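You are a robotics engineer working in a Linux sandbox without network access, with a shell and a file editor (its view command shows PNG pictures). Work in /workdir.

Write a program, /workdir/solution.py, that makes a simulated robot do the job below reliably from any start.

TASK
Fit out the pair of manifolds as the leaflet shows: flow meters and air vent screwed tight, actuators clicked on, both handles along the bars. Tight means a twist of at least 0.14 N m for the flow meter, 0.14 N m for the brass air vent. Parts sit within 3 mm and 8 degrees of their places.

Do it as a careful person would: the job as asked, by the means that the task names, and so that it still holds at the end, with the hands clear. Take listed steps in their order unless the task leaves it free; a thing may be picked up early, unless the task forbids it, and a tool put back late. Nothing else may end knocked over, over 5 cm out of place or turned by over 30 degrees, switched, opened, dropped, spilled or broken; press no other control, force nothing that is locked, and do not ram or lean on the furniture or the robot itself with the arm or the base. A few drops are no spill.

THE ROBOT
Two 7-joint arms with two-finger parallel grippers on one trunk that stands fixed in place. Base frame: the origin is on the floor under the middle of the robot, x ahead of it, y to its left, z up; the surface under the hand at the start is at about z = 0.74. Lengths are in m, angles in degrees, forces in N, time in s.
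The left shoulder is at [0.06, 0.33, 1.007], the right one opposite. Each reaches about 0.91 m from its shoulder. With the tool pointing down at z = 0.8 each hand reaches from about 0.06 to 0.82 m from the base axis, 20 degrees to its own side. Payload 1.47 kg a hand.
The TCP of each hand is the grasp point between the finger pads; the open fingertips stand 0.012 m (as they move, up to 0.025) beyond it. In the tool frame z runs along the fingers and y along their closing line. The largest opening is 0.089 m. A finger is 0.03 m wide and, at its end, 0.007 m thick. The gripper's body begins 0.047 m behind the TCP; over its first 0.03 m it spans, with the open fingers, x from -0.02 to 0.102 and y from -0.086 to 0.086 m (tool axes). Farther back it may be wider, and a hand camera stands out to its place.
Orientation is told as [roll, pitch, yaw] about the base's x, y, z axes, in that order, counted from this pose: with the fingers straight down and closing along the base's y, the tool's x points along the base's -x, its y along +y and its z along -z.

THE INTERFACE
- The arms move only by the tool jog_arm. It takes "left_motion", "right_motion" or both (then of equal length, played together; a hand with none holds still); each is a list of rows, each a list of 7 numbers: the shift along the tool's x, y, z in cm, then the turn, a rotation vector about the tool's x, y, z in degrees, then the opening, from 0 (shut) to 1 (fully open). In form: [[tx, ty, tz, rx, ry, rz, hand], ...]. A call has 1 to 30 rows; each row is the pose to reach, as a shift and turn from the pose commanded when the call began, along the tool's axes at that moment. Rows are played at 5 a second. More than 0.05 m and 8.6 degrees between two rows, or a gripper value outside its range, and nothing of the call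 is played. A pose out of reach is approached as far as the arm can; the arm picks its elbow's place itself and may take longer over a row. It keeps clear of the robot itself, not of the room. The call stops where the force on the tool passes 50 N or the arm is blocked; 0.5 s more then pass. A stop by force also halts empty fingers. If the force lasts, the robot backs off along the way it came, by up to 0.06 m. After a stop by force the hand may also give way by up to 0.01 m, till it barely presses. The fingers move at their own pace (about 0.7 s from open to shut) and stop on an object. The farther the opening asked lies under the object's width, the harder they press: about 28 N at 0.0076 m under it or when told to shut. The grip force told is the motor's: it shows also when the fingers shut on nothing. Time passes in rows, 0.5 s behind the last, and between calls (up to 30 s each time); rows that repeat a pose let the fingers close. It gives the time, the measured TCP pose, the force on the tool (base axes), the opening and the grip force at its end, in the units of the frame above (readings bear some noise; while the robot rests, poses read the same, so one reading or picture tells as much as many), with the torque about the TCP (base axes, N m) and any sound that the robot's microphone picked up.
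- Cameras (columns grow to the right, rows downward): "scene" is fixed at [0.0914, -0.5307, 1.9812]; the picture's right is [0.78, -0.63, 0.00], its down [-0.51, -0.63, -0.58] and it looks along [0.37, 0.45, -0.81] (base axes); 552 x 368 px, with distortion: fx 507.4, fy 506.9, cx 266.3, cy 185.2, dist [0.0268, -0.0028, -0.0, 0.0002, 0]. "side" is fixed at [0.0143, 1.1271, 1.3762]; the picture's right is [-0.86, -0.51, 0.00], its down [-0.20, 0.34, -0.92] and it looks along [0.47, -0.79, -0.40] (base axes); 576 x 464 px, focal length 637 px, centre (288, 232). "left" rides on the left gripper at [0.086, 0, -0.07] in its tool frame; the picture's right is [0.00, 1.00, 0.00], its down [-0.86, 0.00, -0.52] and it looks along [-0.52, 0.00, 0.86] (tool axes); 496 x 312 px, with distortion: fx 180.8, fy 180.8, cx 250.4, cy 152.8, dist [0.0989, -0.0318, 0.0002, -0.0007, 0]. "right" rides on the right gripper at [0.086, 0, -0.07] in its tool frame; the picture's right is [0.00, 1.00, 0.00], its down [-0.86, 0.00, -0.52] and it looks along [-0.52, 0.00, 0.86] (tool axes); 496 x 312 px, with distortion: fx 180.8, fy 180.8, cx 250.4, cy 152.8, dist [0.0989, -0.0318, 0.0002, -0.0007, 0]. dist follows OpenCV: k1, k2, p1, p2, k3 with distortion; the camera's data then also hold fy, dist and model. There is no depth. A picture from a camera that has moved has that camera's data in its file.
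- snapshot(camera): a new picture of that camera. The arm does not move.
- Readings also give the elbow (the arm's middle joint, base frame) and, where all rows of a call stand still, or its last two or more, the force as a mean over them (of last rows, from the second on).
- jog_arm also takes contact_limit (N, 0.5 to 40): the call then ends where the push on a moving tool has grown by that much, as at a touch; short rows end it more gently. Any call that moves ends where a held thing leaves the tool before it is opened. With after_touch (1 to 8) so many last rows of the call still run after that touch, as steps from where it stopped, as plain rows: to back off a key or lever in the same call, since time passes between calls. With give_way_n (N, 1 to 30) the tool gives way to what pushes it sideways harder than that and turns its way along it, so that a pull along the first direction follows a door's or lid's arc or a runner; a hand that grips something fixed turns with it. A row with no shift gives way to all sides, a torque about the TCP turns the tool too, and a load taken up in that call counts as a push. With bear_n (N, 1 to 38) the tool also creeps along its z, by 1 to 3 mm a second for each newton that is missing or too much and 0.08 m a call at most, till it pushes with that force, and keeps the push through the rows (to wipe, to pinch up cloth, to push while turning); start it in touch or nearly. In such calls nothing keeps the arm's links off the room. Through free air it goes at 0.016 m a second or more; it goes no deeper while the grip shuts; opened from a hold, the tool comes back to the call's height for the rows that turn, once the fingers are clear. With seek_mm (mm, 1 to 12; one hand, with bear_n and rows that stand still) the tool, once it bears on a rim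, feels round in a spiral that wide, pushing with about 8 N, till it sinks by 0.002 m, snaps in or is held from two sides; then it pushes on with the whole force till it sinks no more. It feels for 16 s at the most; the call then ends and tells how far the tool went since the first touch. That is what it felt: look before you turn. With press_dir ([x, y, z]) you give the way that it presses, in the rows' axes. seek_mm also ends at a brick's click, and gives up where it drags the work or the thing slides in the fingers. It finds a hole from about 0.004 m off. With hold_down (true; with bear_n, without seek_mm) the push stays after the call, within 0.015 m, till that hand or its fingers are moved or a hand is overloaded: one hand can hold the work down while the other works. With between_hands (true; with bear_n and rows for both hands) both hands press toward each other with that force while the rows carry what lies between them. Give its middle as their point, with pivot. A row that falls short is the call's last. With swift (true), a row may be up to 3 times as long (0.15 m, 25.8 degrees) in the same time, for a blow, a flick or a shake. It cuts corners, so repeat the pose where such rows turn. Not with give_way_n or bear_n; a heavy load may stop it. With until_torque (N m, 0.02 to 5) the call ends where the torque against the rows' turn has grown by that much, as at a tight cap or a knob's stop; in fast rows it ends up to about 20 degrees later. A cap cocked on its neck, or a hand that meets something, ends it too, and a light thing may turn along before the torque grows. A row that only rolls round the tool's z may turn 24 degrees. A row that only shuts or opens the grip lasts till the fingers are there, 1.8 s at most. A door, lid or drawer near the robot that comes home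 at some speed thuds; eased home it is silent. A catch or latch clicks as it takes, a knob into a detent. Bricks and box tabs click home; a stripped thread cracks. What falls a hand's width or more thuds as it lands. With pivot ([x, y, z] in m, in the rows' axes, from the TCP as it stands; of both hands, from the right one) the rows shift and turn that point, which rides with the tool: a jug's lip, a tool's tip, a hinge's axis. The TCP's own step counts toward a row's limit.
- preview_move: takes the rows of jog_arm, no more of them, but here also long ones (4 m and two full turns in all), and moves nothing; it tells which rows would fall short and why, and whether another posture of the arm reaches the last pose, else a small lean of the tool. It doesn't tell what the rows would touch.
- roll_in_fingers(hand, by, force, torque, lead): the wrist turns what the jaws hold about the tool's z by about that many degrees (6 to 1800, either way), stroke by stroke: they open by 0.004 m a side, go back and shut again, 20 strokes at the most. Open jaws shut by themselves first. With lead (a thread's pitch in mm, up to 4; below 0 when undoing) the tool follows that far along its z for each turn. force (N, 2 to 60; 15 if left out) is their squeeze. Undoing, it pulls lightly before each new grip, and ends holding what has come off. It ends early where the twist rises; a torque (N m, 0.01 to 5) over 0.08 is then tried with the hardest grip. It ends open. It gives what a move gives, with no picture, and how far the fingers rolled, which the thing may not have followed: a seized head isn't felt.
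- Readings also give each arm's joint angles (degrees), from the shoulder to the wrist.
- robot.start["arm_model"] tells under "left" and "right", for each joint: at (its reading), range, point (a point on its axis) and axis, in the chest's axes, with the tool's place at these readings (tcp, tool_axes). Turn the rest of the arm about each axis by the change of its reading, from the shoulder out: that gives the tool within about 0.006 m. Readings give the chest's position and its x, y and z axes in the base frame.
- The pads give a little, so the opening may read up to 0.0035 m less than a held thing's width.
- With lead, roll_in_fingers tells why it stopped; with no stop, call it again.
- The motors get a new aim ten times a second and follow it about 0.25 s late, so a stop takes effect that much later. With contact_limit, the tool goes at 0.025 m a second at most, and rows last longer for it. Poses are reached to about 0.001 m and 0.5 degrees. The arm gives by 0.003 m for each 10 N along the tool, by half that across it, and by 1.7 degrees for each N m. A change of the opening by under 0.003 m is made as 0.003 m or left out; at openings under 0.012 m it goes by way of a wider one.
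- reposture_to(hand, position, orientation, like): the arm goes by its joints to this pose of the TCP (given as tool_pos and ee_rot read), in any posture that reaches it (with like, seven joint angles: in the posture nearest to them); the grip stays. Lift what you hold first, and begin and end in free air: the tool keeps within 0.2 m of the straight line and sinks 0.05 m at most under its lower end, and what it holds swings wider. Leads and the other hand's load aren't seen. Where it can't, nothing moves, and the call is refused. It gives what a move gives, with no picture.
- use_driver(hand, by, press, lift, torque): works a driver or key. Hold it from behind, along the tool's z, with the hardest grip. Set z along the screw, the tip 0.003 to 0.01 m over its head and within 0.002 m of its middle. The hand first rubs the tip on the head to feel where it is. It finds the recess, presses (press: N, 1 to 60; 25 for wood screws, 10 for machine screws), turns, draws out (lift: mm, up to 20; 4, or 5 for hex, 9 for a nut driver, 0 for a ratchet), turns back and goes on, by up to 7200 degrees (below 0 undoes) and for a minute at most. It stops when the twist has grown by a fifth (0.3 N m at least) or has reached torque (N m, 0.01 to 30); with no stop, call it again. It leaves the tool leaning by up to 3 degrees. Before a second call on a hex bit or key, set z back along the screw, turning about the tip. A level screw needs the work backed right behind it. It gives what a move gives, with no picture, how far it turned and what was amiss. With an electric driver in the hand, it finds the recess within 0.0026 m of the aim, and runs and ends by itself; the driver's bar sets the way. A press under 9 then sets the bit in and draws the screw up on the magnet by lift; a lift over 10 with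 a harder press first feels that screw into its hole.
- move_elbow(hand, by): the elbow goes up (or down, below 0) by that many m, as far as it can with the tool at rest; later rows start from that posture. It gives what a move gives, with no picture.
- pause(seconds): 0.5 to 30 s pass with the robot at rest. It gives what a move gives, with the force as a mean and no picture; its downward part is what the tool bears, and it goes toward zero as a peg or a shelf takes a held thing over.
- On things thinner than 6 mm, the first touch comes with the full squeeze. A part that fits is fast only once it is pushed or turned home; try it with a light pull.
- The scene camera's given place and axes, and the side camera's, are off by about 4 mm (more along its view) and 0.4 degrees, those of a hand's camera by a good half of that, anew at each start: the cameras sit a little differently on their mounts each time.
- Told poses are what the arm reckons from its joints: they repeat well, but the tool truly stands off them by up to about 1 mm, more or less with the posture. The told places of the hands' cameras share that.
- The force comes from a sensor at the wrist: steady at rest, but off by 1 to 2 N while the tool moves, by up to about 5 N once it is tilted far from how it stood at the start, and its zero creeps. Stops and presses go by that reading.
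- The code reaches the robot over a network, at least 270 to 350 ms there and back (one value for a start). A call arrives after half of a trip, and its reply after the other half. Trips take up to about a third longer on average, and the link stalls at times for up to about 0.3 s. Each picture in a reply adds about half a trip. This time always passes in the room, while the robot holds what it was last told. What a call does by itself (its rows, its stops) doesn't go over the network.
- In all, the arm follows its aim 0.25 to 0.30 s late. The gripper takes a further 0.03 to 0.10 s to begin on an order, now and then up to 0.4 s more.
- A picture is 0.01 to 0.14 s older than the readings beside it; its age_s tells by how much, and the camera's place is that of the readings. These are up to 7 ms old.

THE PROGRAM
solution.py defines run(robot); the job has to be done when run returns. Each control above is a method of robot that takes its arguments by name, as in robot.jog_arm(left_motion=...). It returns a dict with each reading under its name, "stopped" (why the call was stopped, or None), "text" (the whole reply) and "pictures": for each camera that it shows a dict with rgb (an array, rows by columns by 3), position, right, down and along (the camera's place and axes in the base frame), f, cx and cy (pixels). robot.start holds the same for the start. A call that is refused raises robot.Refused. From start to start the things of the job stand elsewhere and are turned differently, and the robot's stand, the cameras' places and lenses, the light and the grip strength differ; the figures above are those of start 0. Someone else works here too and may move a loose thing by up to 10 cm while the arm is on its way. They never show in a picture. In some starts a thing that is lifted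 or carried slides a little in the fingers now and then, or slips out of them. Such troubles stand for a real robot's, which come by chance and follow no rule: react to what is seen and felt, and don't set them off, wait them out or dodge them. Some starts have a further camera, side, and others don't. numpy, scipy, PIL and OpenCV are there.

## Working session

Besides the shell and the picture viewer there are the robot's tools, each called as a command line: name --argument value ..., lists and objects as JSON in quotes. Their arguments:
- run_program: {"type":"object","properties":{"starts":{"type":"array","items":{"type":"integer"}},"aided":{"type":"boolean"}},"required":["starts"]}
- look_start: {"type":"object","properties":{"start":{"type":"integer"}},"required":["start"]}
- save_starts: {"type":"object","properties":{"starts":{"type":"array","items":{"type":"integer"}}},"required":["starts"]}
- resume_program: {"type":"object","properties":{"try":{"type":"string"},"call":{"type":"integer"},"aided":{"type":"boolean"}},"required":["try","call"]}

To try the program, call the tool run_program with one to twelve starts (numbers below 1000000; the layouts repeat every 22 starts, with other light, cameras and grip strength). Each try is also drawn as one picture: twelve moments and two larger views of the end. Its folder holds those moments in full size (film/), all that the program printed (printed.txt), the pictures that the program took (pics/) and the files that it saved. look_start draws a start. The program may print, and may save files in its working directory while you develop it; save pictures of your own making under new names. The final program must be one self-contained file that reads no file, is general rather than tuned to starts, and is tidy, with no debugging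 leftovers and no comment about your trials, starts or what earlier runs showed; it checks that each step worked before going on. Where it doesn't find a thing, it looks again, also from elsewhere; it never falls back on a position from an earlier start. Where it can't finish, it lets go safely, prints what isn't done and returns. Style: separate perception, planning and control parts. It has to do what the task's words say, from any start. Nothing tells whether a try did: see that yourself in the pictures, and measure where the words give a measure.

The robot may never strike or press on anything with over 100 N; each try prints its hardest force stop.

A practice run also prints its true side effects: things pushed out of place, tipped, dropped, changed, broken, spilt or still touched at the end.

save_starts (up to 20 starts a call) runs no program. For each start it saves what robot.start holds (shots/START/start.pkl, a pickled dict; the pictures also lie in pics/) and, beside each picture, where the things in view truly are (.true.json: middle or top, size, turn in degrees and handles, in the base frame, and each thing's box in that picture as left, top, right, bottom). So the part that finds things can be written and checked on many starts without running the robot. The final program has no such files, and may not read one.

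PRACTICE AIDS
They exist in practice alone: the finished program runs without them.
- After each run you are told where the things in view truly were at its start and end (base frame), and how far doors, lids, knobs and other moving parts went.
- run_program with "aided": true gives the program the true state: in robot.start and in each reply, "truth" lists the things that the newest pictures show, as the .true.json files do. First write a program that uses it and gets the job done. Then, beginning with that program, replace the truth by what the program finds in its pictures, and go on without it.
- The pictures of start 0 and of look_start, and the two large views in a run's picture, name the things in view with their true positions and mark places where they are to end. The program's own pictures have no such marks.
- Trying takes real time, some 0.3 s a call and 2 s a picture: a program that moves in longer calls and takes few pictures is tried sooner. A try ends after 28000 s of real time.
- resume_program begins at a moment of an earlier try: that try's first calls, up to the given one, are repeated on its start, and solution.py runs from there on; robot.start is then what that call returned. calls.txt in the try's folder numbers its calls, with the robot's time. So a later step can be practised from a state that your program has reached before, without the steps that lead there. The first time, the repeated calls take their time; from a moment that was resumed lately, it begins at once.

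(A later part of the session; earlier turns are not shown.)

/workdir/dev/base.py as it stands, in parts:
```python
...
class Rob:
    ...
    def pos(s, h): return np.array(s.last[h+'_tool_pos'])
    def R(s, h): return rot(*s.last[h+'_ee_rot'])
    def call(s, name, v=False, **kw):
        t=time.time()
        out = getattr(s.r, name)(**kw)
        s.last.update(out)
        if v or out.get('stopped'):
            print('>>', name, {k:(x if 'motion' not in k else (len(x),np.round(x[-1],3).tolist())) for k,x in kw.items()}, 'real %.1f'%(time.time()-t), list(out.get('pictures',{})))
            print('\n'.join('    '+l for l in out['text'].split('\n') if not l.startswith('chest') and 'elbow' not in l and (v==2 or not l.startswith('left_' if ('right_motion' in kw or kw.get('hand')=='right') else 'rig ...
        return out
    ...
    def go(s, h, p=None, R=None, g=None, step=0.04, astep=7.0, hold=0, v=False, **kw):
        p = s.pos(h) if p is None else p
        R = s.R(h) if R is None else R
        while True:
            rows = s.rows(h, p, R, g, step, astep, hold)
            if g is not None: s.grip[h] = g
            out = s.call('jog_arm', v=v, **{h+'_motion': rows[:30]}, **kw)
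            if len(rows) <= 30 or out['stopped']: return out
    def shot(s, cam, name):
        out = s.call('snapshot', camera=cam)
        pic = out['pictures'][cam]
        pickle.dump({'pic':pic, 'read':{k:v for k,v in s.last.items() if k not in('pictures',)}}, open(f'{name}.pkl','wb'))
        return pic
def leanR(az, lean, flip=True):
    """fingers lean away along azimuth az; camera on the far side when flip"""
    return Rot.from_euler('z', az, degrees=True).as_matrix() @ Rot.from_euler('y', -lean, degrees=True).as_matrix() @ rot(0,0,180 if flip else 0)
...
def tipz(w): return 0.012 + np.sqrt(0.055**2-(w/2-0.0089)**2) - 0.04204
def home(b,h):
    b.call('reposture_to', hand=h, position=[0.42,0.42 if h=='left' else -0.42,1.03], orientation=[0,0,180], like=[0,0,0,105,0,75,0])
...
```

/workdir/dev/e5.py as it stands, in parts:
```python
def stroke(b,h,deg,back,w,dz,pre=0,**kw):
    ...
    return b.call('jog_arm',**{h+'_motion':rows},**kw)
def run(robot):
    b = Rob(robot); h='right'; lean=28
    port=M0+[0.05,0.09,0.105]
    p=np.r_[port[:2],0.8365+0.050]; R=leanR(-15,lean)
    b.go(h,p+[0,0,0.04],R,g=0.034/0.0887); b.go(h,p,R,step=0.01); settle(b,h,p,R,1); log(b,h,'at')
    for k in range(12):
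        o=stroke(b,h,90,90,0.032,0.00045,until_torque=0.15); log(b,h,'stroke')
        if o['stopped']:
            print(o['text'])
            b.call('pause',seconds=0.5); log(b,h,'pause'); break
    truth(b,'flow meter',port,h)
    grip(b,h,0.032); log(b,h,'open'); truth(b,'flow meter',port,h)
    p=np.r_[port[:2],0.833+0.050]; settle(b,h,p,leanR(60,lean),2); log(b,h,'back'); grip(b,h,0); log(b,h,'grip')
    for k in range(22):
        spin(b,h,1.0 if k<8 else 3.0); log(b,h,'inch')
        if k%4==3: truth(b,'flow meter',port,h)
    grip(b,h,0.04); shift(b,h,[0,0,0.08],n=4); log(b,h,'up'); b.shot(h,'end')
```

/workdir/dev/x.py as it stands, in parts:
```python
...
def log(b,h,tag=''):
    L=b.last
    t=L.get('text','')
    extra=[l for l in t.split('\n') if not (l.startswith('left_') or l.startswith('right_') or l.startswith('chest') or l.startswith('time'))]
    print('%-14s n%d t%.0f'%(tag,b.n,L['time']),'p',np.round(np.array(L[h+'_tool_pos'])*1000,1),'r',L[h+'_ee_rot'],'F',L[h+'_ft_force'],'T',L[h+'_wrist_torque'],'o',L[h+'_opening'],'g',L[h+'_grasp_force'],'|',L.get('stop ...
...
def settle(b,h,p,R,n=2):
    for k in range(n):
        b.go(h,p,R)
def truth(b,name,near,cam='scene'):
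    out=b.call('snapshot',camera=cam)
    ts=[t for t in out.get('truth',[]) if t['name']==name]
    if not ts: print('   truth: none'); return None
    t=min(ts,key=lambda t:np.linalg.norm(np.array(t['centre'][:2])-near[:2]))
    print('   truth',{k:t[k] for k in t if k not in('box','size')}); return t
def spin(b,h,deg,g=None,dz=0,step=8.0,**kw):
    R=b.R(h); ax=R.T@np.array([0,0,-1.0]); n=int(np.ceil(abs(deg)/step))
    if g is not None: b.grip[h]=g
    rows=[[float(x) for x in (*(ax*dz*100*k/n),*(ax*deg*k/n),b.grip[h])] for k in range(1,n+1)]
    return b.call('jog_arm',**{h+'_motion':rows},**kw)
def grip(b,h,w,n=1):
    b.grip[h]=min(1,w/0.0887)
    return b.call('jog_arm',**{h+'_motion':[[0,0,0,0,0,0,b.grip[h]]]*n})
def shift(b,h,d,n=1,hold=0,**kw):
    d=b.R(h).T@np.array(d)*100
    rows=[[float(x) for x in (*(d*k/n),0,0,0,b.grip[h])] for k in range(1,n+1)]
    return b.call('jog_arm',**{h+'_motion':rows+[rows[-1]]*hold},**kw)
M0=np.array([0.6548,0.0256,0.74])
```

```bash
cd /workdir; cut -c1-300 runs/008_start0/printed.txt | head -60
```

```text
at             n3 t191 p [704.9 115.1 886.6] r [0.0, 27.6, 165.0] F [-0.1, -0.2, -0.5] T [0.03, -0.07, 0.04] o 0.0343 g 0.0 | None | 
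stroke         n4 t197 p [704.3 116.5 885.8] r [0.2, 27.6, 165.0] F [-3.0, -1.7, 0.0] T [0.22, 0.23, 0.04] o 0.0248 g 27.5 | None | 
stroke         n5 t204 p [704.9 116.1 886.8] r [0.1, 28.1, 164.8] F [5.0, 3.7, 2.0] T [-0.15, 0.01, 0.02] o 0.0248 g 27.9 | None | 
stroke         n6 t211 p [705.1 116.  886.6] r [0.0, 27.7, 164.7] F [-2.3, -1.1, 1.9] T [0.2, -0.12, 0.05] o 0.0248 g 27.9 | None | 
stroke         n7 t217 p [704.3 115.7 885.7] r [0.0, 27.6, -138.3] F [-1.1, -0.1, 0.5] T [-0.06, -0.05, -0.22] o 0.0248 g 27.7 | stopped in row 19 (right hand): the torque grew by the amount asked; the commanded pose is now the measured one | stopped in row 19 (right hand): the torque grew by the am
time: 217.0
left_tool_pos: [0.4198, 0.4204, 1.03]
left_ee_rot: [0.0, 0.0, 180.0]
left_ft_force: [0.0, 0.5, 0.1]
left_wrist_torque: [-0.06, -0.01, 0.0]
left_opening: 0.0887
left_grasp_force: 0.0
left_joint angles: [-12.0, -20.9, -1.7, 127.3, -0.6, 73.6, -13.5]
left_elbow: [0.0049, 0.3199, 1.2991]
right_tool_pos: [0.7043, 0.1157, 0.8857]
right_ee_rot: [0.0, 27.6, -138.3]
right_ft_force: [-1.1, -0.1, 0.5]
right_wrist_torque: [-0.06, -0.05, -0.22]
right_opening: 0.0248
right_grasp_force: 27.7
right_joint angles: [60.7, 62.8, -52.1, 61.1, 62.0, 51.0, -33.8]
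right_elbow: [0.2311, -0.1101, 1.1119]
right joints allow a turn about the tool's z of: [210.0, -150.0]
chest position: [0.0, 0.0001, 1.0069]
chest axes: [[1.0, 0.0001, 0.0001], [-0.0001, 1.0, -0.0001], [-0.0001, 0.0001, 1.0]]
stopped in row 19 (right hand): the torque grew by the amount asked; the commanded pose is now the measured one
pause          n8 t218 p [704.3 115.7 885.7] r [0.0, 27.6, -138.3] F [-0.6, 0.3, 0.1] T [-0.01, -0.03, -0.22] o 0.0248 g 27.6 | None | 
   truth {'name': 'flow meter', 'centre': [0.705, 0.115, 0.87], 'yaw': 154.0, 'tilt': 0, 'foot_top_z': [0.835, 0.904]}
open           n10 t220 p [704.3 115.7 885.6] r [0.0, 27.6, -138.3] F [-0.1, 0.0, 0.1] T [-0.02, -0.02, 0.01] o 0.0325 g 0.0 | None | 
   truth {'name': 'flow meter', 'centre': [0.705, 0.115, 0.87], 'yaw': 154.0, 'tilt': 0, 'foot_top_z': [0.835, 0.904]}
back           n13 t223 p [705.  115.9 882.3] r [-0.4, 28.0, -120.5] F [-0.2, 0.1, 0.1] T [-0.04, -0.03, 0.0] o 0.0325 g 0.0 | None | 
grip           n14 t224 p [705.3 115.8 882.6] r [-0.4, 28.0, -120.5] F [0.9, -0.2, 0.3] T [-0.02, -0.03, -0.02] o 0.0272 g 27.9 | None | 
inch           n15 t226 p [705.3 115.8 882.6] r [-0.4, 28.0, -121.2] F [0.7, -0.8, 0.3] T [0.02, 0.02, 0.28] o 0.0272 g 28.0 | None | 
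inch           n16 t227 p [705.3 115.8 882.6] r [-0.4, 28.0, -121.8] F [1.1, -0.1, 0.1] T [-0.01, -0.01, 0.26] o 0.0272 g 27.6 | None | 
inch           n17 t228 p [705.3 115.8 882.6] r [-0.4, 28.0, -122.9] F [1.4, -0.4, -0.1] T [0.01, 0.01, 0.27] o 0.0272 g 27.4 | None | 
inch           n18 t229 p [705.3 115.8 882.5] r [-0.4, 28.0, -124.0] F [1.0, -0.6, -0.1] T [0.0, -0.03, 0.26] o 0.0272 g 27.8 | None | 
   truth {'name': 'flow meter', 'centre': [0.705, 0.115, 0.87], 'yaw': 150.0, 'tilt': 0, 'foot_top_z': [0.835, 0.904]}
inch           n20 t231 p [705.3 115.8 882.5] r [-0.4, 28.1, -124.9] F [0.3, -0.4, 0.1] T [0.03, -0.04, 0.26] o 0.0272 g 27.5 | None | 
inch           n21 t232 p [705.3 115.8 882.5] r [-0.4, 28.1, -126.1] F [0.5, -0.3, 0.3] T [0.02, -0.01, 0.25] o 0.0272 g 28.6 | None | 
inch           n22 t233 p [705.2 115.8 882.5] r [-0.4, 28.1, -126.8] F [0.7, -0.1, 0.3] T [-0.02, -0.03, 0.3] o 0.0272 g 28.2 | None | 
inch           n23 t234 p [705.3 115.9 882.5] r [-0.4, 28.1, -127.4] F [1.4, -0.4, 0.3] T [0.0, -0.02, 0.52] o 0.0272 g 28.5 | None | 
   truth {'name': 'flow meter', 'centre': [0.705, 0.115, 0.87], 'yaw': 148.0, 'tilt': 0, 'foot_top_z': [0.835, 0.904]}
inch           n25 t236 p [705.6 116.  882.8] r [-0.6, 28.2, -130.6] F [2.2, -0.1, 0.3] T [0.1, 0.0, 0.49] o 0.0272 g 28.0 | None | 
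inch           n26 t237 p [705.4 116.  883.1] r [-0.2, 28.0, -133.4] F [1.4, -0.1, 0.6] T [0.01, 0.0, 0.48] o 0.0275 g 27.3 | None | 
inch           n27 t238 p [705.1 116.2 885.1] r [0.0, 28.4, -136.5] F [0.1, 0.1, 3.6] T [-0.01, 0.06, 0.41] o 0.0245 g 27.9 | None | 
inch           n28 t239 p [705.1 116.2 885.1] r [0.0, 28.6, -139.2] F [1.0, -0.1, 3.5] T [0.04, -0.05, 0.54] o 0.0248 g 28.0 | None | 
   truth {'name': 'flow meter', 'centre': [0.705, 0.115, 0.87], 'yaw': 148.0, 'tilt': 0, 'foot_top_z': [0.835, 0.904]}
inch           n30 t241 p [705.4 116.4 885. ] r [0.0, 28.5, -142.3] F [2.5, 0.4, 2.1] T [-0.07, -0.12, 0.48] o 0.0248 g 28.0 | None | 
inch           n31 t242 p [704.9 116.1 885. ] r [0.1, 28.6, -145.5] F [1.7, -0.3, 2.5] T [0.01, -0.01, 0.45] o 0.0248 g 27.8 | None | 
inch           n32 t243 p [704.9 116.1 885. ] r [0.1, 28.2, -148.5] F [-0.1, -0.9, 3.0] T [-0.02, 0.02, 0.43] o 0.0248 g 27.6 | None | 
inch           n33 t244 p [705.1 116.2 885. ] r [0.0, 28.3, -151.7] F [0.0, -0.9, 3.2] T [0.0, 0.0, 0.37] o 0.0245 g 27.6 | None | 
   truth {'name': 'flow meter', 'centre': [0.705, 0.115, 0.87], 'yaw': 148.0, 'tilt': 0, 'foot_top_z': [0.835, 0.904]}
inch           n35 t245 p [704.9 116.1 885. ] r [0.0, 28.5, -154.4] F [-0.7, -1.7, 3.0] T [0.0, 0.02, 0.42] o 0.0245 g 27.3 | None | 
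inch           n36 t246 p [705.  116.2 884.9] r [0.1, 28.3, -157.3] F [3.3, 0.6, 2.1] T [-0.02, -0.04, 0.49] o 0.0245 g 28.6 | None | 
inch           n37 t248 p [704.8 116.1 884.9] r [0.0, 28.4, -160.0] F [0.5, -0.2, 3.1] T [0.02, 0.02, 0.6] o 0.0245 g 27.9 | None | 
inch           n38 t249 p [705.2 116.2 884.9] r [0.0, 28.3, -163.2] F [2.0, 0.5, 2.6] T [0.0, -0.06, 0.52] o 0.0248 g 27.9 | None | 
   truth {'name': 'flow meter', 'centre': [0.705, 0.115, 0.87], 'yaw': 148.0, 'tilt': 0, 'foot_top_z': [0.835, 0.904]}
inch           n40 t250 p [704.8 116.1 884.9] r [0.1, 28.2, -166.4] F [0.7, -1.1, 4.4] T [0.14, 0.0, 0.49] o 0.0248 g 28.0 | None | 
inch           n41 t251 p [704.9 116.1 884.8] r [0.0, 28.3, -169.6] F [-2.2, -1.8, 4.1] T [0.04, 0.09, 0.43] o 0.0248 g 28.2 | None | 
up             n43 t254 p [705.5 115.1 962.6] r [0.1, 28.3, -170.1] F [0.4, -0.8, 0.3] T [0.09, 0.06, 0.07] o 0.0405 g 0.0 | None | 
```

```bash
cd /workdir; python3 - <<'EOF'
s=open('dev/e5.py').read()
s=s[:s.index('def run')]+'''def run(robot):
    b = Rob(robot); h='right'; lean=28
    port=M0+[0.05,0.09,0.105]
    p=np.r_[port[:2],0.8365+0.050]; R=leanR(-15,lean)
    b.go(h,p+[0,0,0.04],R,g=0.034/0.0887); b.go(h,p,R,step=0.01); settle(b,h,p,R,1); log(b,h,'at')
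    for k in range(3):
        o=stroke(b,h,80,80,0.032,0.0004,until_torque=0.15); log(b,h,'stroke')
    truth(b,'flow meter',port,h)
    grip(b,h,0.032); log(b,h,'open')
    p=np.r_[port[:2],0.835+0.050]; settle(b,h,p,leanR(70,lean),2); log(b,h,'back'); grip(b,h,0); log(b,h,'grip')
    for k in range(26):
        spin(b,h,3.0); log(b,h,'inch')
        if k%4==3: truth(b,'flow meter',port,h)
    grip(b,h,0.032); truth(b,'flow meter',port,h)
    grip(b,h,0); 
    for k in range(14):
        spin(b,h,-2.0,step=-8) if 0 else b.call('jog_arm',right_motion=[[0,0,0,*[float(x) for x in b.R(h).T@np.array([0,0,3.0])],0]]); log(b,h,'undo')
        if k%4==3: truth(b,'flow meter',port,h)
    grip(b,h,0.04); shift(b,h,[0,0,0.08],n=4); log(b,h,'up'); b.shot(h,'end')
'''
open('dev/e6.py','w').write(s)
EOF
cat dev/base.py dev/x.py dev/e6.py > solution.py
```

```text
(no output)
```

resume_program --try "007_start0" --call 114 --aided true

```text
start 0: the program ran to its end; ended at 272 s after 66 calls; force stops 0; side effects: none; picture: runs/009_start0/film.png
truly, at the start (base frame, m): red lock ring middle [0.703, 0.276, 0.747], turned -96.0 degrees; red lock ring middle [0.731, 0.348, 0.747], turned -91.0 degrees; red lock ring middle [0.781, 0.209, 0.747], turned -95.0 degrees; red lock ring middle [0.906, 0.318, 0.747], turned -67.0 degrees; red thermometer middle [0.667, -0.339, 0.764], turned -96.0 degrees; red butterfly handle middle [0.542, 0.448, 0.752], turned -39.0 degrees; blue thermometer middle [0.674, -0.269, 0.764], turned -96.0 degrees; blue butterfly handle middle [0.724, 0.44, 0.752], turned 9.0 degrees; flow meter middle [0.54, -0.254, 0.785], turned -96.0 degrees; valve actuator middle [0.471, 0.195, 0.766], turned -103.0 degrees;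 flow meter middle [0.605, -0.261, 0.785], turned -81.0 degrees; valve actuator middle [0.561, 0.33, 0.766], turned -62.0 degrees; flow meter middle [0.532, -0.324, 0.785], turned -66.0 degrees; valve actuator middle [0.633, 0.261, 0.766], turned -73.0 degrees; flow meter middle [0.597, -0.331, 0.785], turned -51.0 degrees; valve actuator middle [0.668, 0.368, 0.766], turned -113.0 degrees
truly, at the end (base frame, m): red lock ring middle [0.703, 0.276, 0.747], turned -96.0 degrees; red lock ring middle [0.731, 0.348, 0.747], turned -91.0 degrees; red lock ring middle [0.781, 0.209, 0.747], turned -95.0 degrees; red lock ring middle [0.906, 0.318, 0.747], turned -67.0 degrees; red thermometer middle [0.665, -0.339, 0.764], turned -96.0 degrees; red butterfly handle middle [0.542, 0.448, 0.752], turned -39.0 degrees; blue thermometer middle [0.673, -0.269, 0.764], turned -96.0 degrees; blue butterfly handle middle [0.724, 0.44, 0.752], turned 9.0 degrees; flow meter middle [0.538, -0.255, 0.785], turned -96.0 degrees; valve actuator middle [0.471, 0.195, 0.766], turned -103.0 degrees; flow meter middle [0.603, -0.262, 0.785], turned -81.0 degrees; valve actuator middle [0.561, 0.33, 0.766], turned -62.0 degrees; flow meter middle [0.705, 0.115, 0.87], turned -171.0 degrees; valve actuator middle [0.633, 0.261, 0.766], turned -73.0 degrees; flow meter middle [0.596, -0.332, 0.785], turned -51.0 degrees; valve actuator middle [0.668, 0.368, 0.766], turned -113.0 degrees
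2 | None | 
   truth {'name': 'flow meter', 'centre': [0.705, 0.115, 0.87], 'yaw': 148.0, 'tilt': 0, 'foot_top_z': [0.835, 0.904]}
undo           n47 t253 p [705.6 115.9 885.2] r [-0.1, 28.1, 174.4] F [1.0, 1.0, 0.6] T [0.02, 0.04, -0.21] o 0.0248 g 28.5 | None | 
undo           n48 t254 p [705.6 116.  885.1] r [-0.1, 28.1, 177.5] F [2.6, 2.3, 2.0] T [0.02, 0.01, -0.18] o 0.0248 g 27.9 | None | 
undo           n49 t255 p [705.6 116.  885.2] r [-0.1, 28.2, -179.5] F [2.6, 1.6, 2.2] T [0.0, -0.01, -0.15] o 0.0248 g 28.6 | None | 
undo           n50 t256 p [705.6 116.1 885.2] r [-0.1, 28.2, -176.5] F [2.4, 1.3, 2.2] T [0.02, 0.06, -0.15] o 0.0248 g 27.9 | None | 
   truth {'name': 'flow meter', 'centre': [0.705, 0.115, 0.87], 'yaw': 159.0, 'tilt': 0, 'foot_top_z': [0.835, 0.904]}
undo           n52 t258 p [705.6 116.1 885.2] r [-0.1, 28.2, -173.3] F [1.6, 1.4, 2.8] T [0.04, 0.0, -0.13] o 0.0248 g 27.8 | None | 
undo           n53 t259 p [705.6 116.1 885.3] r [-0.1, 28.2, -170.4] F [1.5, 1.8, 2.7] T [-0.03, 0.0, -0.1] o 0.0248 g 28.3 | None | 
undo           n54 t260 p [705.6 116.2 885.3] r [-0.1, 28.3, -167.4] F [1.1, 0.9, 3.2] T [0.04, 0.04, -0.07] o 0.0248 g 27.4 | None | 
undo           n55 t261 p [705.6 116.2 885.3] r [-0.1, 28.3, -164.4] F [1.5, 1.1, 2.7] T [-0.01, 0.01, -0.02] o 0.0248 g 27.3 | None | 
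   truth {'name': 'flow meter', 'centre': [0.705, 0.115, 0.87], 'yaw': 171.0, 'tilt': 0, 'foot_top_z': [0.835, 0.904]}
undo           n57 t263 p [705.6 116.2 885.4] r [-0.1, 28.3, -161.3] F [1.1, 0.7, 2.7] T [0.03, 0.01, -0.02] o 0.0248 g 28.1 | None | 
undo           n58 t264 p [705.6 116.3 885.4] r [-0.1, 28.4, -158.3] F [1.3, 0.6, 3.0] T [0.0, 0.03, 0.0] o 0.0248 g 27.7 | None | 
undo           n59 t265 p [705.6 116.3 885.4] r [-0.1, 28.4, -155.1] F [0.8, 0.7, 2.8] T [0.02, -0.02, 0.01] o 0.0248 g 27.7 | None | 
undo           n60 t266 p [705.5 116.3 885.4] r [0.0, 28.4, -152.2] F [1.3, 0.5, 3.2] T [0.0, 0.06, 0.02] o 0.0248 g 27.9 | None | 
   truth {'name': 'flow meter', 'centre': [0.705, 0.115, 0.87], 'yaw': -177.0, 'tilt': 0, 'foot_top_z': [0.835, 0.904]}
undo           n62 t268 p [705.5 116.3 885.5] r [0.0, 28.4, -149.2] F [1.5, 0.9, 2.8] T [0.01, 0.03, 0.01] o 0.0248 g 27.7 | None | 
undo           n63 t269 p [705.5 116.3 885.5] r [0.0, 28.5, -146.0] F [0.9, 0.8, 3.2] T [-0.01, 0.02, 0.0] o 0.0248 g 28.1 | None | 
up             n65 t272 p [705.8 114.8 964.1] r [0.0, 28.4, -146.0] F [0.5, -0.6, -0.3] T [0.09, 0.04, 0.06] o 0.0405 g 0.1 | None |
```

```bash
cd /workdir; cut -c1-200 runs/009_start0/printed.txt | head -24
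```

```text
at             n3 t191 p [704.9 115.1 886.6] r [0.0, 27.6, 165.0] F [-0.1, -0.2, -0.5] T [0.03, -0.07, 0.04] o 0.0343 g 0.0 | None | 
stroke         n4 t196 p [704.6 116.3 888. ] r [0.0, 27.6, 164.9] F [-1.1, -0.6, 2.1] T [0.01, 0.03, 0.01] o 0.0245 g 27.9 | None | 
stroke         n5 t203 p [704.5 116.1 887. ] r [0.1, 28.1, 165.2] F [2.5, 4.2, 2.0] T [-0.11, 0.0, 0.01] o 0.0248 g 27.6 | None | 
stroke         n6 t210 p [704.7 116.2 886. ] r [-0.1, 27.9, 165.0] F [4.1, 3.5, 0.3] T [0.06, -0.06, 0.04] o 0.0245 g 27.9 | None | 
   truth {'name': 'flow meter', 'centre': [0.705, 0.115, 0.87], 'yaw': -142.0, 'tilt': 0, 'foot_top_z': [0.835, 0.904]}
open           n8 t212 p [704.7 116.2 885.9] r [-0.1, 27.9, 165.0] F [0.0, 0.2, -0.2] T [-0.02, -0.02, 0.01] o 0.0325 g 0.2 | None | 
back           n10 t216 p [705.5 115.6 884. ] r [-0.2, 27.8, -110.2] F [-0.2, 0.0, 0.4] T [-0.03, -0.03, 0.0] o 0.0325 g 0.0 | None | 
grip           n11 t218 p [704.7 115.5 884.6] r [-0.1, 28.1, -110.1] F [-2.5, -0.4, 0.5] T [0.03, 0.02, 0.04] o 0.0245 g 28.1 | None | 
inch           n12 t219 p [704.7 115.4 884.6] r [-0.2, 28.1, -113.2] F [-2.4, 1.2, -0.1] T [-0.02, -0.06, 0.03] o 0.0245 g 28.4 | None | 
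inch           n13 t220 p [704.7 115.5 884.6] r [-0.2, 28.1, -115.9] F [-2.3, 1.4, 0.3] T [-0.02, -0.01, 0.02] o 0.0245 g 28.0 | None | 
inch           n14 t221 p [704.7 115.5 884.6] r [-0.2, 28.1, -119.0] F [-3.0, 1.2, 0.1] T [-0.04, -0.05, 0.03] o 0.0245 g 28.6 | None | 
inch           n15 t222 p [704.7 115.5 884.5] r [-0.2, 28.1, -122.3] F [-3.0, 1.1, -0.3] T [0.0, -0.04, 0.02] o 0.0245 g 27.2 | None | 
   truth {'name': 'flow meter', 'centre': [0.705, 0.115, 0.87], 'yaw': -155.0, 'tilt': 0, 'foot_top_z': [0.835, 0.904]}
inch           n17 t224 p [704.7 115.5 884.5] r [-0.2, 28.1, -125.1] F [-2.8, 1.6, 0.2] T [-0.01, 0.0, 0.04] o 0.0245 g 28.4 | None | 
inch           n18 t225 p [704.6 115.5 884.5] r [-0.2, 28.1, -128.0] F [-3.0, 1.1, 0.3] T [0.0, -0.02, 0.04] o 0.0245 g 28.2 | None | 
inch           n19 t226 p [704.6 115.5 884.5] r [-0.2, 28.1, -130.9] F [-3.0, 1.8, -0.1] T [-0.01, -0.05, 0.04] o 0.0245 g 28.1 | None | 
inch           n20 t227 p [704.6 115.5 884.4] r [-0.2, 28.1, -134.1] F [-2.8, 1.3, -0.1] T [-0.03, 0.02, 0.04] o 0.0245 g 28.6 | None | 
   truth {'name': 'flow meter', 'centre': [0.705, 0.115, 0.87], 'yaw': -167.0, 'tilt': 0, 'foot_top_z': [0.835, 0.904]}
inch           n22 t229 p [704.6 115.6 884.4] r [-0.2, 28.1, -137.0] F [-2.9, 1.7, 0.2] T [-0.02, -0.02, 0.06] o 0.0245 g 27.9 | None | 
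inch           n23 t230 p [704.5 115.6 884.4] r [-0.2, 28.1, -140.1] F [-3.2, 1.4, -0.3] T [0.01, -0.03, 0.03] o 0.0245 g 28.3 | None | 
inch           n24 t231 p [704.5 115.6 884.4] r [-0.2, 28.1, -143.2] F [-3.1, 1.5, -0.1] T [-0.01, -0.05, 0.05] o 0.0245 g 27.8 | None | 
inch           n25 t232 p [704.5 115.6 884.4] r [-0.2, 28.1, -146.0] F [-3.1, 1.7, 0.0] T [0.01, -0.04, 0.04] o 0.0245 g 28.1 | None | 
   truth {'name': 'flow meter', 'centre': [0.705, 0.115, 0.87], 'yaw': -179.0, 'tilt': 0, 'foot_top_z': [0.835, 0.904]}
inch           n27 t233 p [704.5 115.6 884.3] r [-0.2, 28.1, -149.2] F [-3.2, 1.4, -0.1] T [-0.01, -0.05, 0.03] o 0.0245 g 27.4 | None | 
```

```bash
cd /workdir; cut -c1-150 runs/009_start0/printed.txt | sed -n 25,48p | sed 's/p \[[^]]*\]//'
```

```text
inch           n28 t234  r [-0.2, 28.1, -152.1] F [-3.2, 1.7, -0.2] T [-0.03, -0.05, 0.03] o 0.0245 g 28.2 | None | 
inch           n29 t236  r [-0.2, 28.1, -155.1] F [-3.6, 1.4, -0.1] T [0.0, -0.06, 0.07] o 0.0245 g 27.7 | None | 
inch           n30 t237  r [-0.2, 28.0, -158.0] F [-3.8, 1.1, 0.0] T [0.0, -0.02, 0.12] o 0.0245 g 27.7 | None | 
   truth {'name': 'flow meter', 'centre': [0.705, 0.115, 0.87], 'yaw': 169.0, 'tilt': 0, 'foot_top_z': [0.835, 0.904]}
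inch           n32 t238  r [-0.2, 28.0, -161.0] F [-3.6, 0.9, -0.1] T [-0.01, -0.01, 0.12] o 0.0245 g 27.9 | None | 
inch           n33 t239  r [-0.2, 28.0, -163.9] F [-3.3, 0.6, 0.0] T [0.02, 0.01, 0.16] o 0.0245 g 27.9 | None | 
inch           n34 t241  r [-0.2, 28.0, -166.9] F [-4.0, 0.4, 0.0] T [0.07, -0.01, 0.21] o 0.0245 g 27.7 | None | 
inch           n35 t242  r [-0.2, 28.0, -169.9] F [-3.9, 0.3, 0.0] T [0.01, -0.03, 0.21] o 0.0245 g 28.1 | None | 
   truth {'name': 'flow meter', 'centre': [0.705, 0.115, 0.87], 'yaw': 157.0, 'tilt': 0, 'foot_top_z': [0.835, 0.904]}
inch           n37 t243  r [-0.2, 28.0, -172.8] F [-4.5, 0.1, -0.1] T [0.06, -0.02, 0.28] o 0.0245 g 27.4 | None | 
inch           n38 t244  r [-0.2, 28.0, -175.8] F [-4.4, 0.1, -0.1] T [0.04, -0.02, 0.24] o 0.0245 g 28.2 | None | 
inch           n39 t245  r [-0.2, 28.0, -179.0] F [-4.2, 0.0, -0.1] T [0.03, 0.0, 0.3] o 0.0245 g 28.0 | None | 
inch           n40 t246  r [-0.2, 28.0, 178.6] F [-3.5, -0.3, 0.0] T [0.04, 0.02, 0.51] o 0.0245 g 27.6 | None | 
   truth {'name': 'flow meter', 'centre': [0.705, 0.115, 0.87], 'yaw': 148.0, 'tilt': 0, 'foot_top_z': [0.835, 0.904]}
inch           n42 t248  r [-0.2, 28.0, 175.6] F [0.6, 0.7, -0.3] T [0.2, 0.05, 0.5] o 0.0248 g 27.9 | None | 
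inch           n43 t249  r [-0.1, 28.1, 172.5] F [-3.1, -1.3, -0.1] T [0.04, 0.02, 0.52] o 0.0248 g 28.2 | None | 
   truth {'name': 'flow meter', 'centre': [0.705, 0.115, 0.87], 'yaw': 148.0, 'tilt': 0, 'foot_top_z': [0.835, 0.904]}
undo           n47 t253  r [-0.1, 28.1, 174.4] F [1.0, 1.0, 0.6] T [0.02, 0.04, -0.21] o 0.0248 g 28.5 | None | 
undo           n48 t254  r [-0.1, 28.1, 177.5] F [2.6, 2.3, 2.0] T [0.02, 0.01, -0.18] o 0.0248 g 27.9 | None | 
undo           n49 t255  r [-0.1, 28.2, -179.5] F [2.6, 1.6, 2.2] T [0.0, -0.01, -0.15] o 0.0248 g 28.6 | None | 
undo           n50 t256  r [-0.1, 28.2, -176.5] F [2.4, 1.3, 2.2] T [0.02, 0.06, -0.15] o 0.0248 g 27.9 | None | 
   truth {'name': 'flow meter', 'centre': [0.705, 0.115, 0.87], 'yaw': 159.0, 'tilt': 0, 'foot_top_z': [0.835, 0.904]}
undo           n52 t258  r [-0.1, 28.2, -173.3] F [1.6, 1.4, 2.8] T [0.04, 0.0, -0.13] o 0.0248 g 27.8 | None | 
undo           n53 t259  r [-0.1, 28.2, -170.4] F [1.5, 1.8, 2.7] T [-0.03, 0.0, -0.1] o 0.0248 g 28.3 | None | 
```

```bash
cd /workdir; tail -3 runs/008_start0/calls.txt; cat >> dev/x.py <<'EOF'
def slog(b,h,tag=''):
    L=b.last; t=L.get('text','')
    extra=[l for l in t.split('\n') if not (l.startswith('left_') or l.startswith('right_') or l.startswith('chest') or l.startswith('time') or 'joints allow' in l)]
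    print('%-8s n%d'%(tag,b.n),np.round(np.array(L[h+'_tool_pos'])*1000,1),'F',L[h+'_ft_force'],'T',L[h+'_wrist_torque'],'o',L[h+'_opening'],' '.join(extra)[:200])
def pick(b,h,xy,zlow,w,az,lean,off=0.0):
    """lowest pad corner at zlow; returns tcp - (xy,0)"""
    R=leanR(az,lean); c,s=np.cos(np.radians(lean)),np.sin(np.radians(lean))
    fw=np.array([np.cos(np.radians(az)),np.sin(np.radians(az)),0])
    p=np.r_[xy,zlow+tipz(w)*c+0.015*s]-fw*off
    b.go(h,[*p[:2],0.93],R,g=(w+0.016)/0.0887); b.go(h,p+[0,0,0.04],R); settle(b,h,p+[0,0,0.04],R,1); b.go(h,p,R,step=0.01,contact_limit=8); slog(b,h,'at')
    grip(b,h,0); slog(b,h,'grip'); d=R.T@(b.pos(h)-np.r_[xy,0])
    shift(b,h,[0,0,0.04],n=3); b.go(h,[*p[:2],0.97],R); slog(b,h,'lift')
    return d
def probe(b,h,n,fmax=38,dz=0.001):
    for k in range(n):
        shift(b,h,[0,0,-dz]); slog(b,h,'step')
        if b.last[h+'_ft_force'][2]>fmax: break
EOF
cat > dev/e7.py <<'EOF'
def put(b,h,name,d,z0,target,az,lean,above,n,w,lift=0.06):
    R=leanR(az,lean); p=np.r_[target[:2],target[2]-z0]+R@d
    b.go(h,[*p[:2],1.0],R); b.go(h,p+[0,0,above+0.01],R); settle(b,h,p+[0,0,above],R,2); slog(b,h,'over'); print('final z would be',p[2]); b.shot(h,name+'_over'); truth(b,name,target,h)
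    shift(b,h,[0,0,-above-0.005],n=15,contact_limit=3); slog(b,h,'touch'); truth(b,name,target,h)
    probe(b,h,n); truth(b,name,target,h); b.shot(h,name+'_in')
    b.go(h,R=R) 
    for k in range(8): shift(b,h,[0,0,0.002]); slog(b,h,'pull')
    truth(b,name,target,h)
    grip(b,h,w+0.01); shift(b,h,[0,0,lift],n=3); b.shot(h,name+'_end');truth(b,name,target,h); b.go(h,[*p[:2],1.0],R)
def run(robot):
    b = Rob(robot)
    b.go('right',[0.6,-0.1,1.0],leanR(20,20)); home(b,'right')
    h='left'
    d=pick(b,h,[0.731,0.348],0.742,0.033,-60,15)
    put(b,h,'red lock ring',d,0.74,np.r_[M0[:2]+[0.05,0.09],0.8347+0.019],-20,15,0.055,30,0.033)
    d=pick(b,h,[0.561,0.33],0.762,0.041,0,0)
    put(b,h,'valve actuator',d,0.74,np.r_[M0[:2]+[-0.05,0.09],0.817],-20,0,0.02,25,0.041)
    d=pick(b,h,[0.542,0.448],0.743,0.02,-39,10)
    put(b,h,'red butterfly handle',d,0.74,np.r_[M0[:2]+[0.05,0.16],0.846],-90,10,0.018,25,0.02)
    home(b,h); h='right'
    d=pick(b,h,[0.665,-0.339],0.767,0.042,-6,0)
    put(b,h,'red thermometer',d,0.75,np.r_[M0[:2]+[0.05,-0.15],0.831],0,0,0.02,25,0.042)
EOF
cat dev/base.py dev/x.py dev/e7.py > solution.py
```

```text
156 252.9 s jog_arm
157 254.5 s jog_arm
158 254.9 s snapshot
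```

resume_program --try "008_start0" --call 157 --aided true

```text
start 0: the program ran to its end; ended at 541 s after 235 calls; force stops 0; side effects: none; picture: runs/010_start0/film.png
truly, at the start (base frame, m): red lock ring middle [0.703, 0.276, 0.747], turned -96.0 degrees; red lock ring middle [0.731, 0.348, 0.747], turned -91.0 degrees; red lock ring middle [0.781, 0.209, 0.747], turned -95.0 degrees; red lock ring middle [0.906, 0.318, 0.747], turned -67.0 degrees; red thermometer middle [0.667, -0.339, 0.764], turned -96.0 degrees; red butterfly handle middle [0.542, 0.448, 0.752], turned -39.0 degrees; blue thermometer middle [0.674, -0.269, 0.764], turned -96.0 degrees; blue butterfly handle middle [0.724, 0.44, 0.752], turned 9.0 degrees; flow meter middle [0.54, -0.254, 0.785], turned -96.0 degrees; valve actuator middle [0.471, 0.195, 0.766], turned -103.0 degrees; flow meter middle [0.605, -0.261, 0.785], turned -81.0 degrees; valve actuator middle [0.561, 0.33, 0.766], turned -62.0 degrees; flow meter middle [0.532, -0.324, 0.785], turned -66.0 degrees; valve actuator middle [0.633, 0.261, 0.766], turned -73.0 degrees; flow meter middle [0.597, -0.331, 0.785], turned -51.0 degrees; valve actuator middle [0.668, 0.368, 0.766], turned -113.0 degrees
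truly, at the end (base frame, m): red lock ring middle [0.703, 0.276, 0.747], turned -96.0 degrees; red lock ring middle [0.704, 0.115, 0.863], turned -50.0 degrees; red lock ring middle [0.781, 0.209, 0.747], turned -95.0 degrees; red lock ring middle [0.906, 0.318, 0.747], turned -67.0 degrees; red thermometer middle [0.705, -0.124, 0.848], turned -90.0 degrees; red butterfly handle middle [0.705, 0.186, 0.86], turned -90.0 degrees; blue thermometer middle [0.673, -0.269, 0.764], turned -96.0 degrees; blue butterfly handle middle [0.724, 0.44, 0.752], turned 9.0 degrees; flow meter middle [0.538, -0.255, 0.785], turned -96.0 degrees; valve actuator middle [0.471, 0.195, 0.766], turned -103.0 degrees; flow meter middle [0.603, -0.262, 0.785], turned -81.0 degrees; valve actuator middle [0.623, 0.399, 0.766], turned -63.0 degrees; flow meter middle [0.705, 0.115, 0.87], turned 148.0 degrees; valve actuator middle [0.633, 0.261, 0.766], turned -73.0 degrees; flow meter middle [0.596, -0.332, 0.785], turned -51.0 degrees; valve actuator middle [0.668, 0.368, 0.766], turned -113.0 degrees
tep     n203 [ 705.  -124.   874.1] F [-4.9, -1.7, 13.4] T [0.02, 0.11, 0.02] o 0.042 
step     n204 [ 705.  -124.   874.1] F [-6.3, -2.2, 15.0] T [0.0, 0.15, 0.02] o 0.042 
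step     n205 [ 705.  -124.   874.1] F [-7.5, -2.5, 16.5] T [-0.01, 0.1, 0.03] o 0.042 
step     n206 [ 705.  -124.   874.1] F [-7.0, -2.4, 17.1] T [0.09, 0.22, -0.01] o 0.042 
step     n207 [ 705.  -124.   874.1] F [-7.7, -3.2, 18.3] T [0.12, 0.29, 0.0] o 0.042 
step     n208 [ 705.  -124.   874.1] F [-9.6, -3.9, 20.2] T [0.07, 0.2, 0.01] o 0.042 
step     n209 [ 704.9 -124.   874.1] F [-8.7, -2.5, 20.8] T [-0.24, 0.31, 0.05] o 0.042 
step     n210 [ 704.9 -124.   874.1] F [-10.0, -3.5, 22.4] T [0.07, 0.21, 0.0] o 0.042 
step     n211 [ 704.9 -124.   874. ] F [-10.6, -3.8, 23.4] T [0.08, 0.2, 0.01] o 0.042 
step     n212 [ 704.9 -124.   874. ] F [-11.1, -3.8, 24.7] T [-0.18, 0.35, 0.03] o 0.042 
step     n213 [ 705. -124.  874.] F [-13.1, -4.5, 26.7] T [-0.1, 0.35, 0.0] o 0.042 
step     n214 [ 705.  -124.   873.9] F [-13.2, -4.5, 27.4] T [-0.08, 0.26, 0.02] o 0.042 
step     n215 [ 705.  -124.   873.9] F [-14.3, -4.7, 29.0] T [-0.16, 0.34, 0.02] o 0.042 
step     n216 [ 705.  -124.   873.7] F [-14.0, -4.6, 29.3] T [-0.14, 0.33, 0.0] o 0.042 
step     n217 [ 705.3 -124.   873.6] F [-13.5, -4.7, 28.9] T [-0.1, 0.33, -0.01] o 0.042 
step     n218 [ 706.2 -123.9  870.9] F [-11.3, -4.0, 27.4] T [-0.09, 0.23, 0.02] o 0.042 
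   truth {'name': 'red thermometer', 'centre': [0.706, -0.124, 0.848], 'yaw': -90.0, 'tilt': 0, 'foot_top_z': [0.834, 0.862]}
pull     n222 [ 706.4 -124.   870.7] F [-9.3, -3.5, 25.0] T [-0.08, 0.31, -0.07] o 0.042 
pull     n223 [ 706.4 -123.9  870.7] F [-8.9, -3.7, 23.1] T [0.08, 0.15, -0.01] o 0.042 
pull     n224 [ 706.4 -124.   870.7] F [-6.9, -2.9, 20.0] T [0.09, 0.11, 0.01] o 0.042 
pull     n225 [ 706.5 -124.   870.7] F [-4.7, -1.6, 17.0] T [-0.02, 0.07, 0.04] o 0.042 
pull     n226 [ 706.5 -123.9  870.7] F [-5.5, -2.6, 15.5] T [0.02, 0.03, 0.03] o 0.042 
pull     n227 [ 706.5 -124.   870.7] F [-1.7, -0.7, 12.0] T [0.02, 0.0, 0.02] o 0.042 
pull     n228 [ 706.6 -123.9  870.7] F [-1.6, -1.3, 10.1] T [0.05, -0.01, 0.03] o 0.042 
pull     n229 [ 706.6 -123.9  870.7] F [-0.1, -0.8, 7.4] T [0.06, -0.05, 0.02] o 0.042 
   truth {'name': 'red thermometer', 'centre': [0.706, -0.124, 0.848], 'yaw': -90.0, 'tilt': 0, 'foot_top_z': [0.834, 0.862]}
   truth {'name': 'red thermometer', 'centre': [0.705, -0.124, 0.848], 'yaw': -90.0, 'tilt': 0, 'foot_top_z': [0.834, 0.862]}
```

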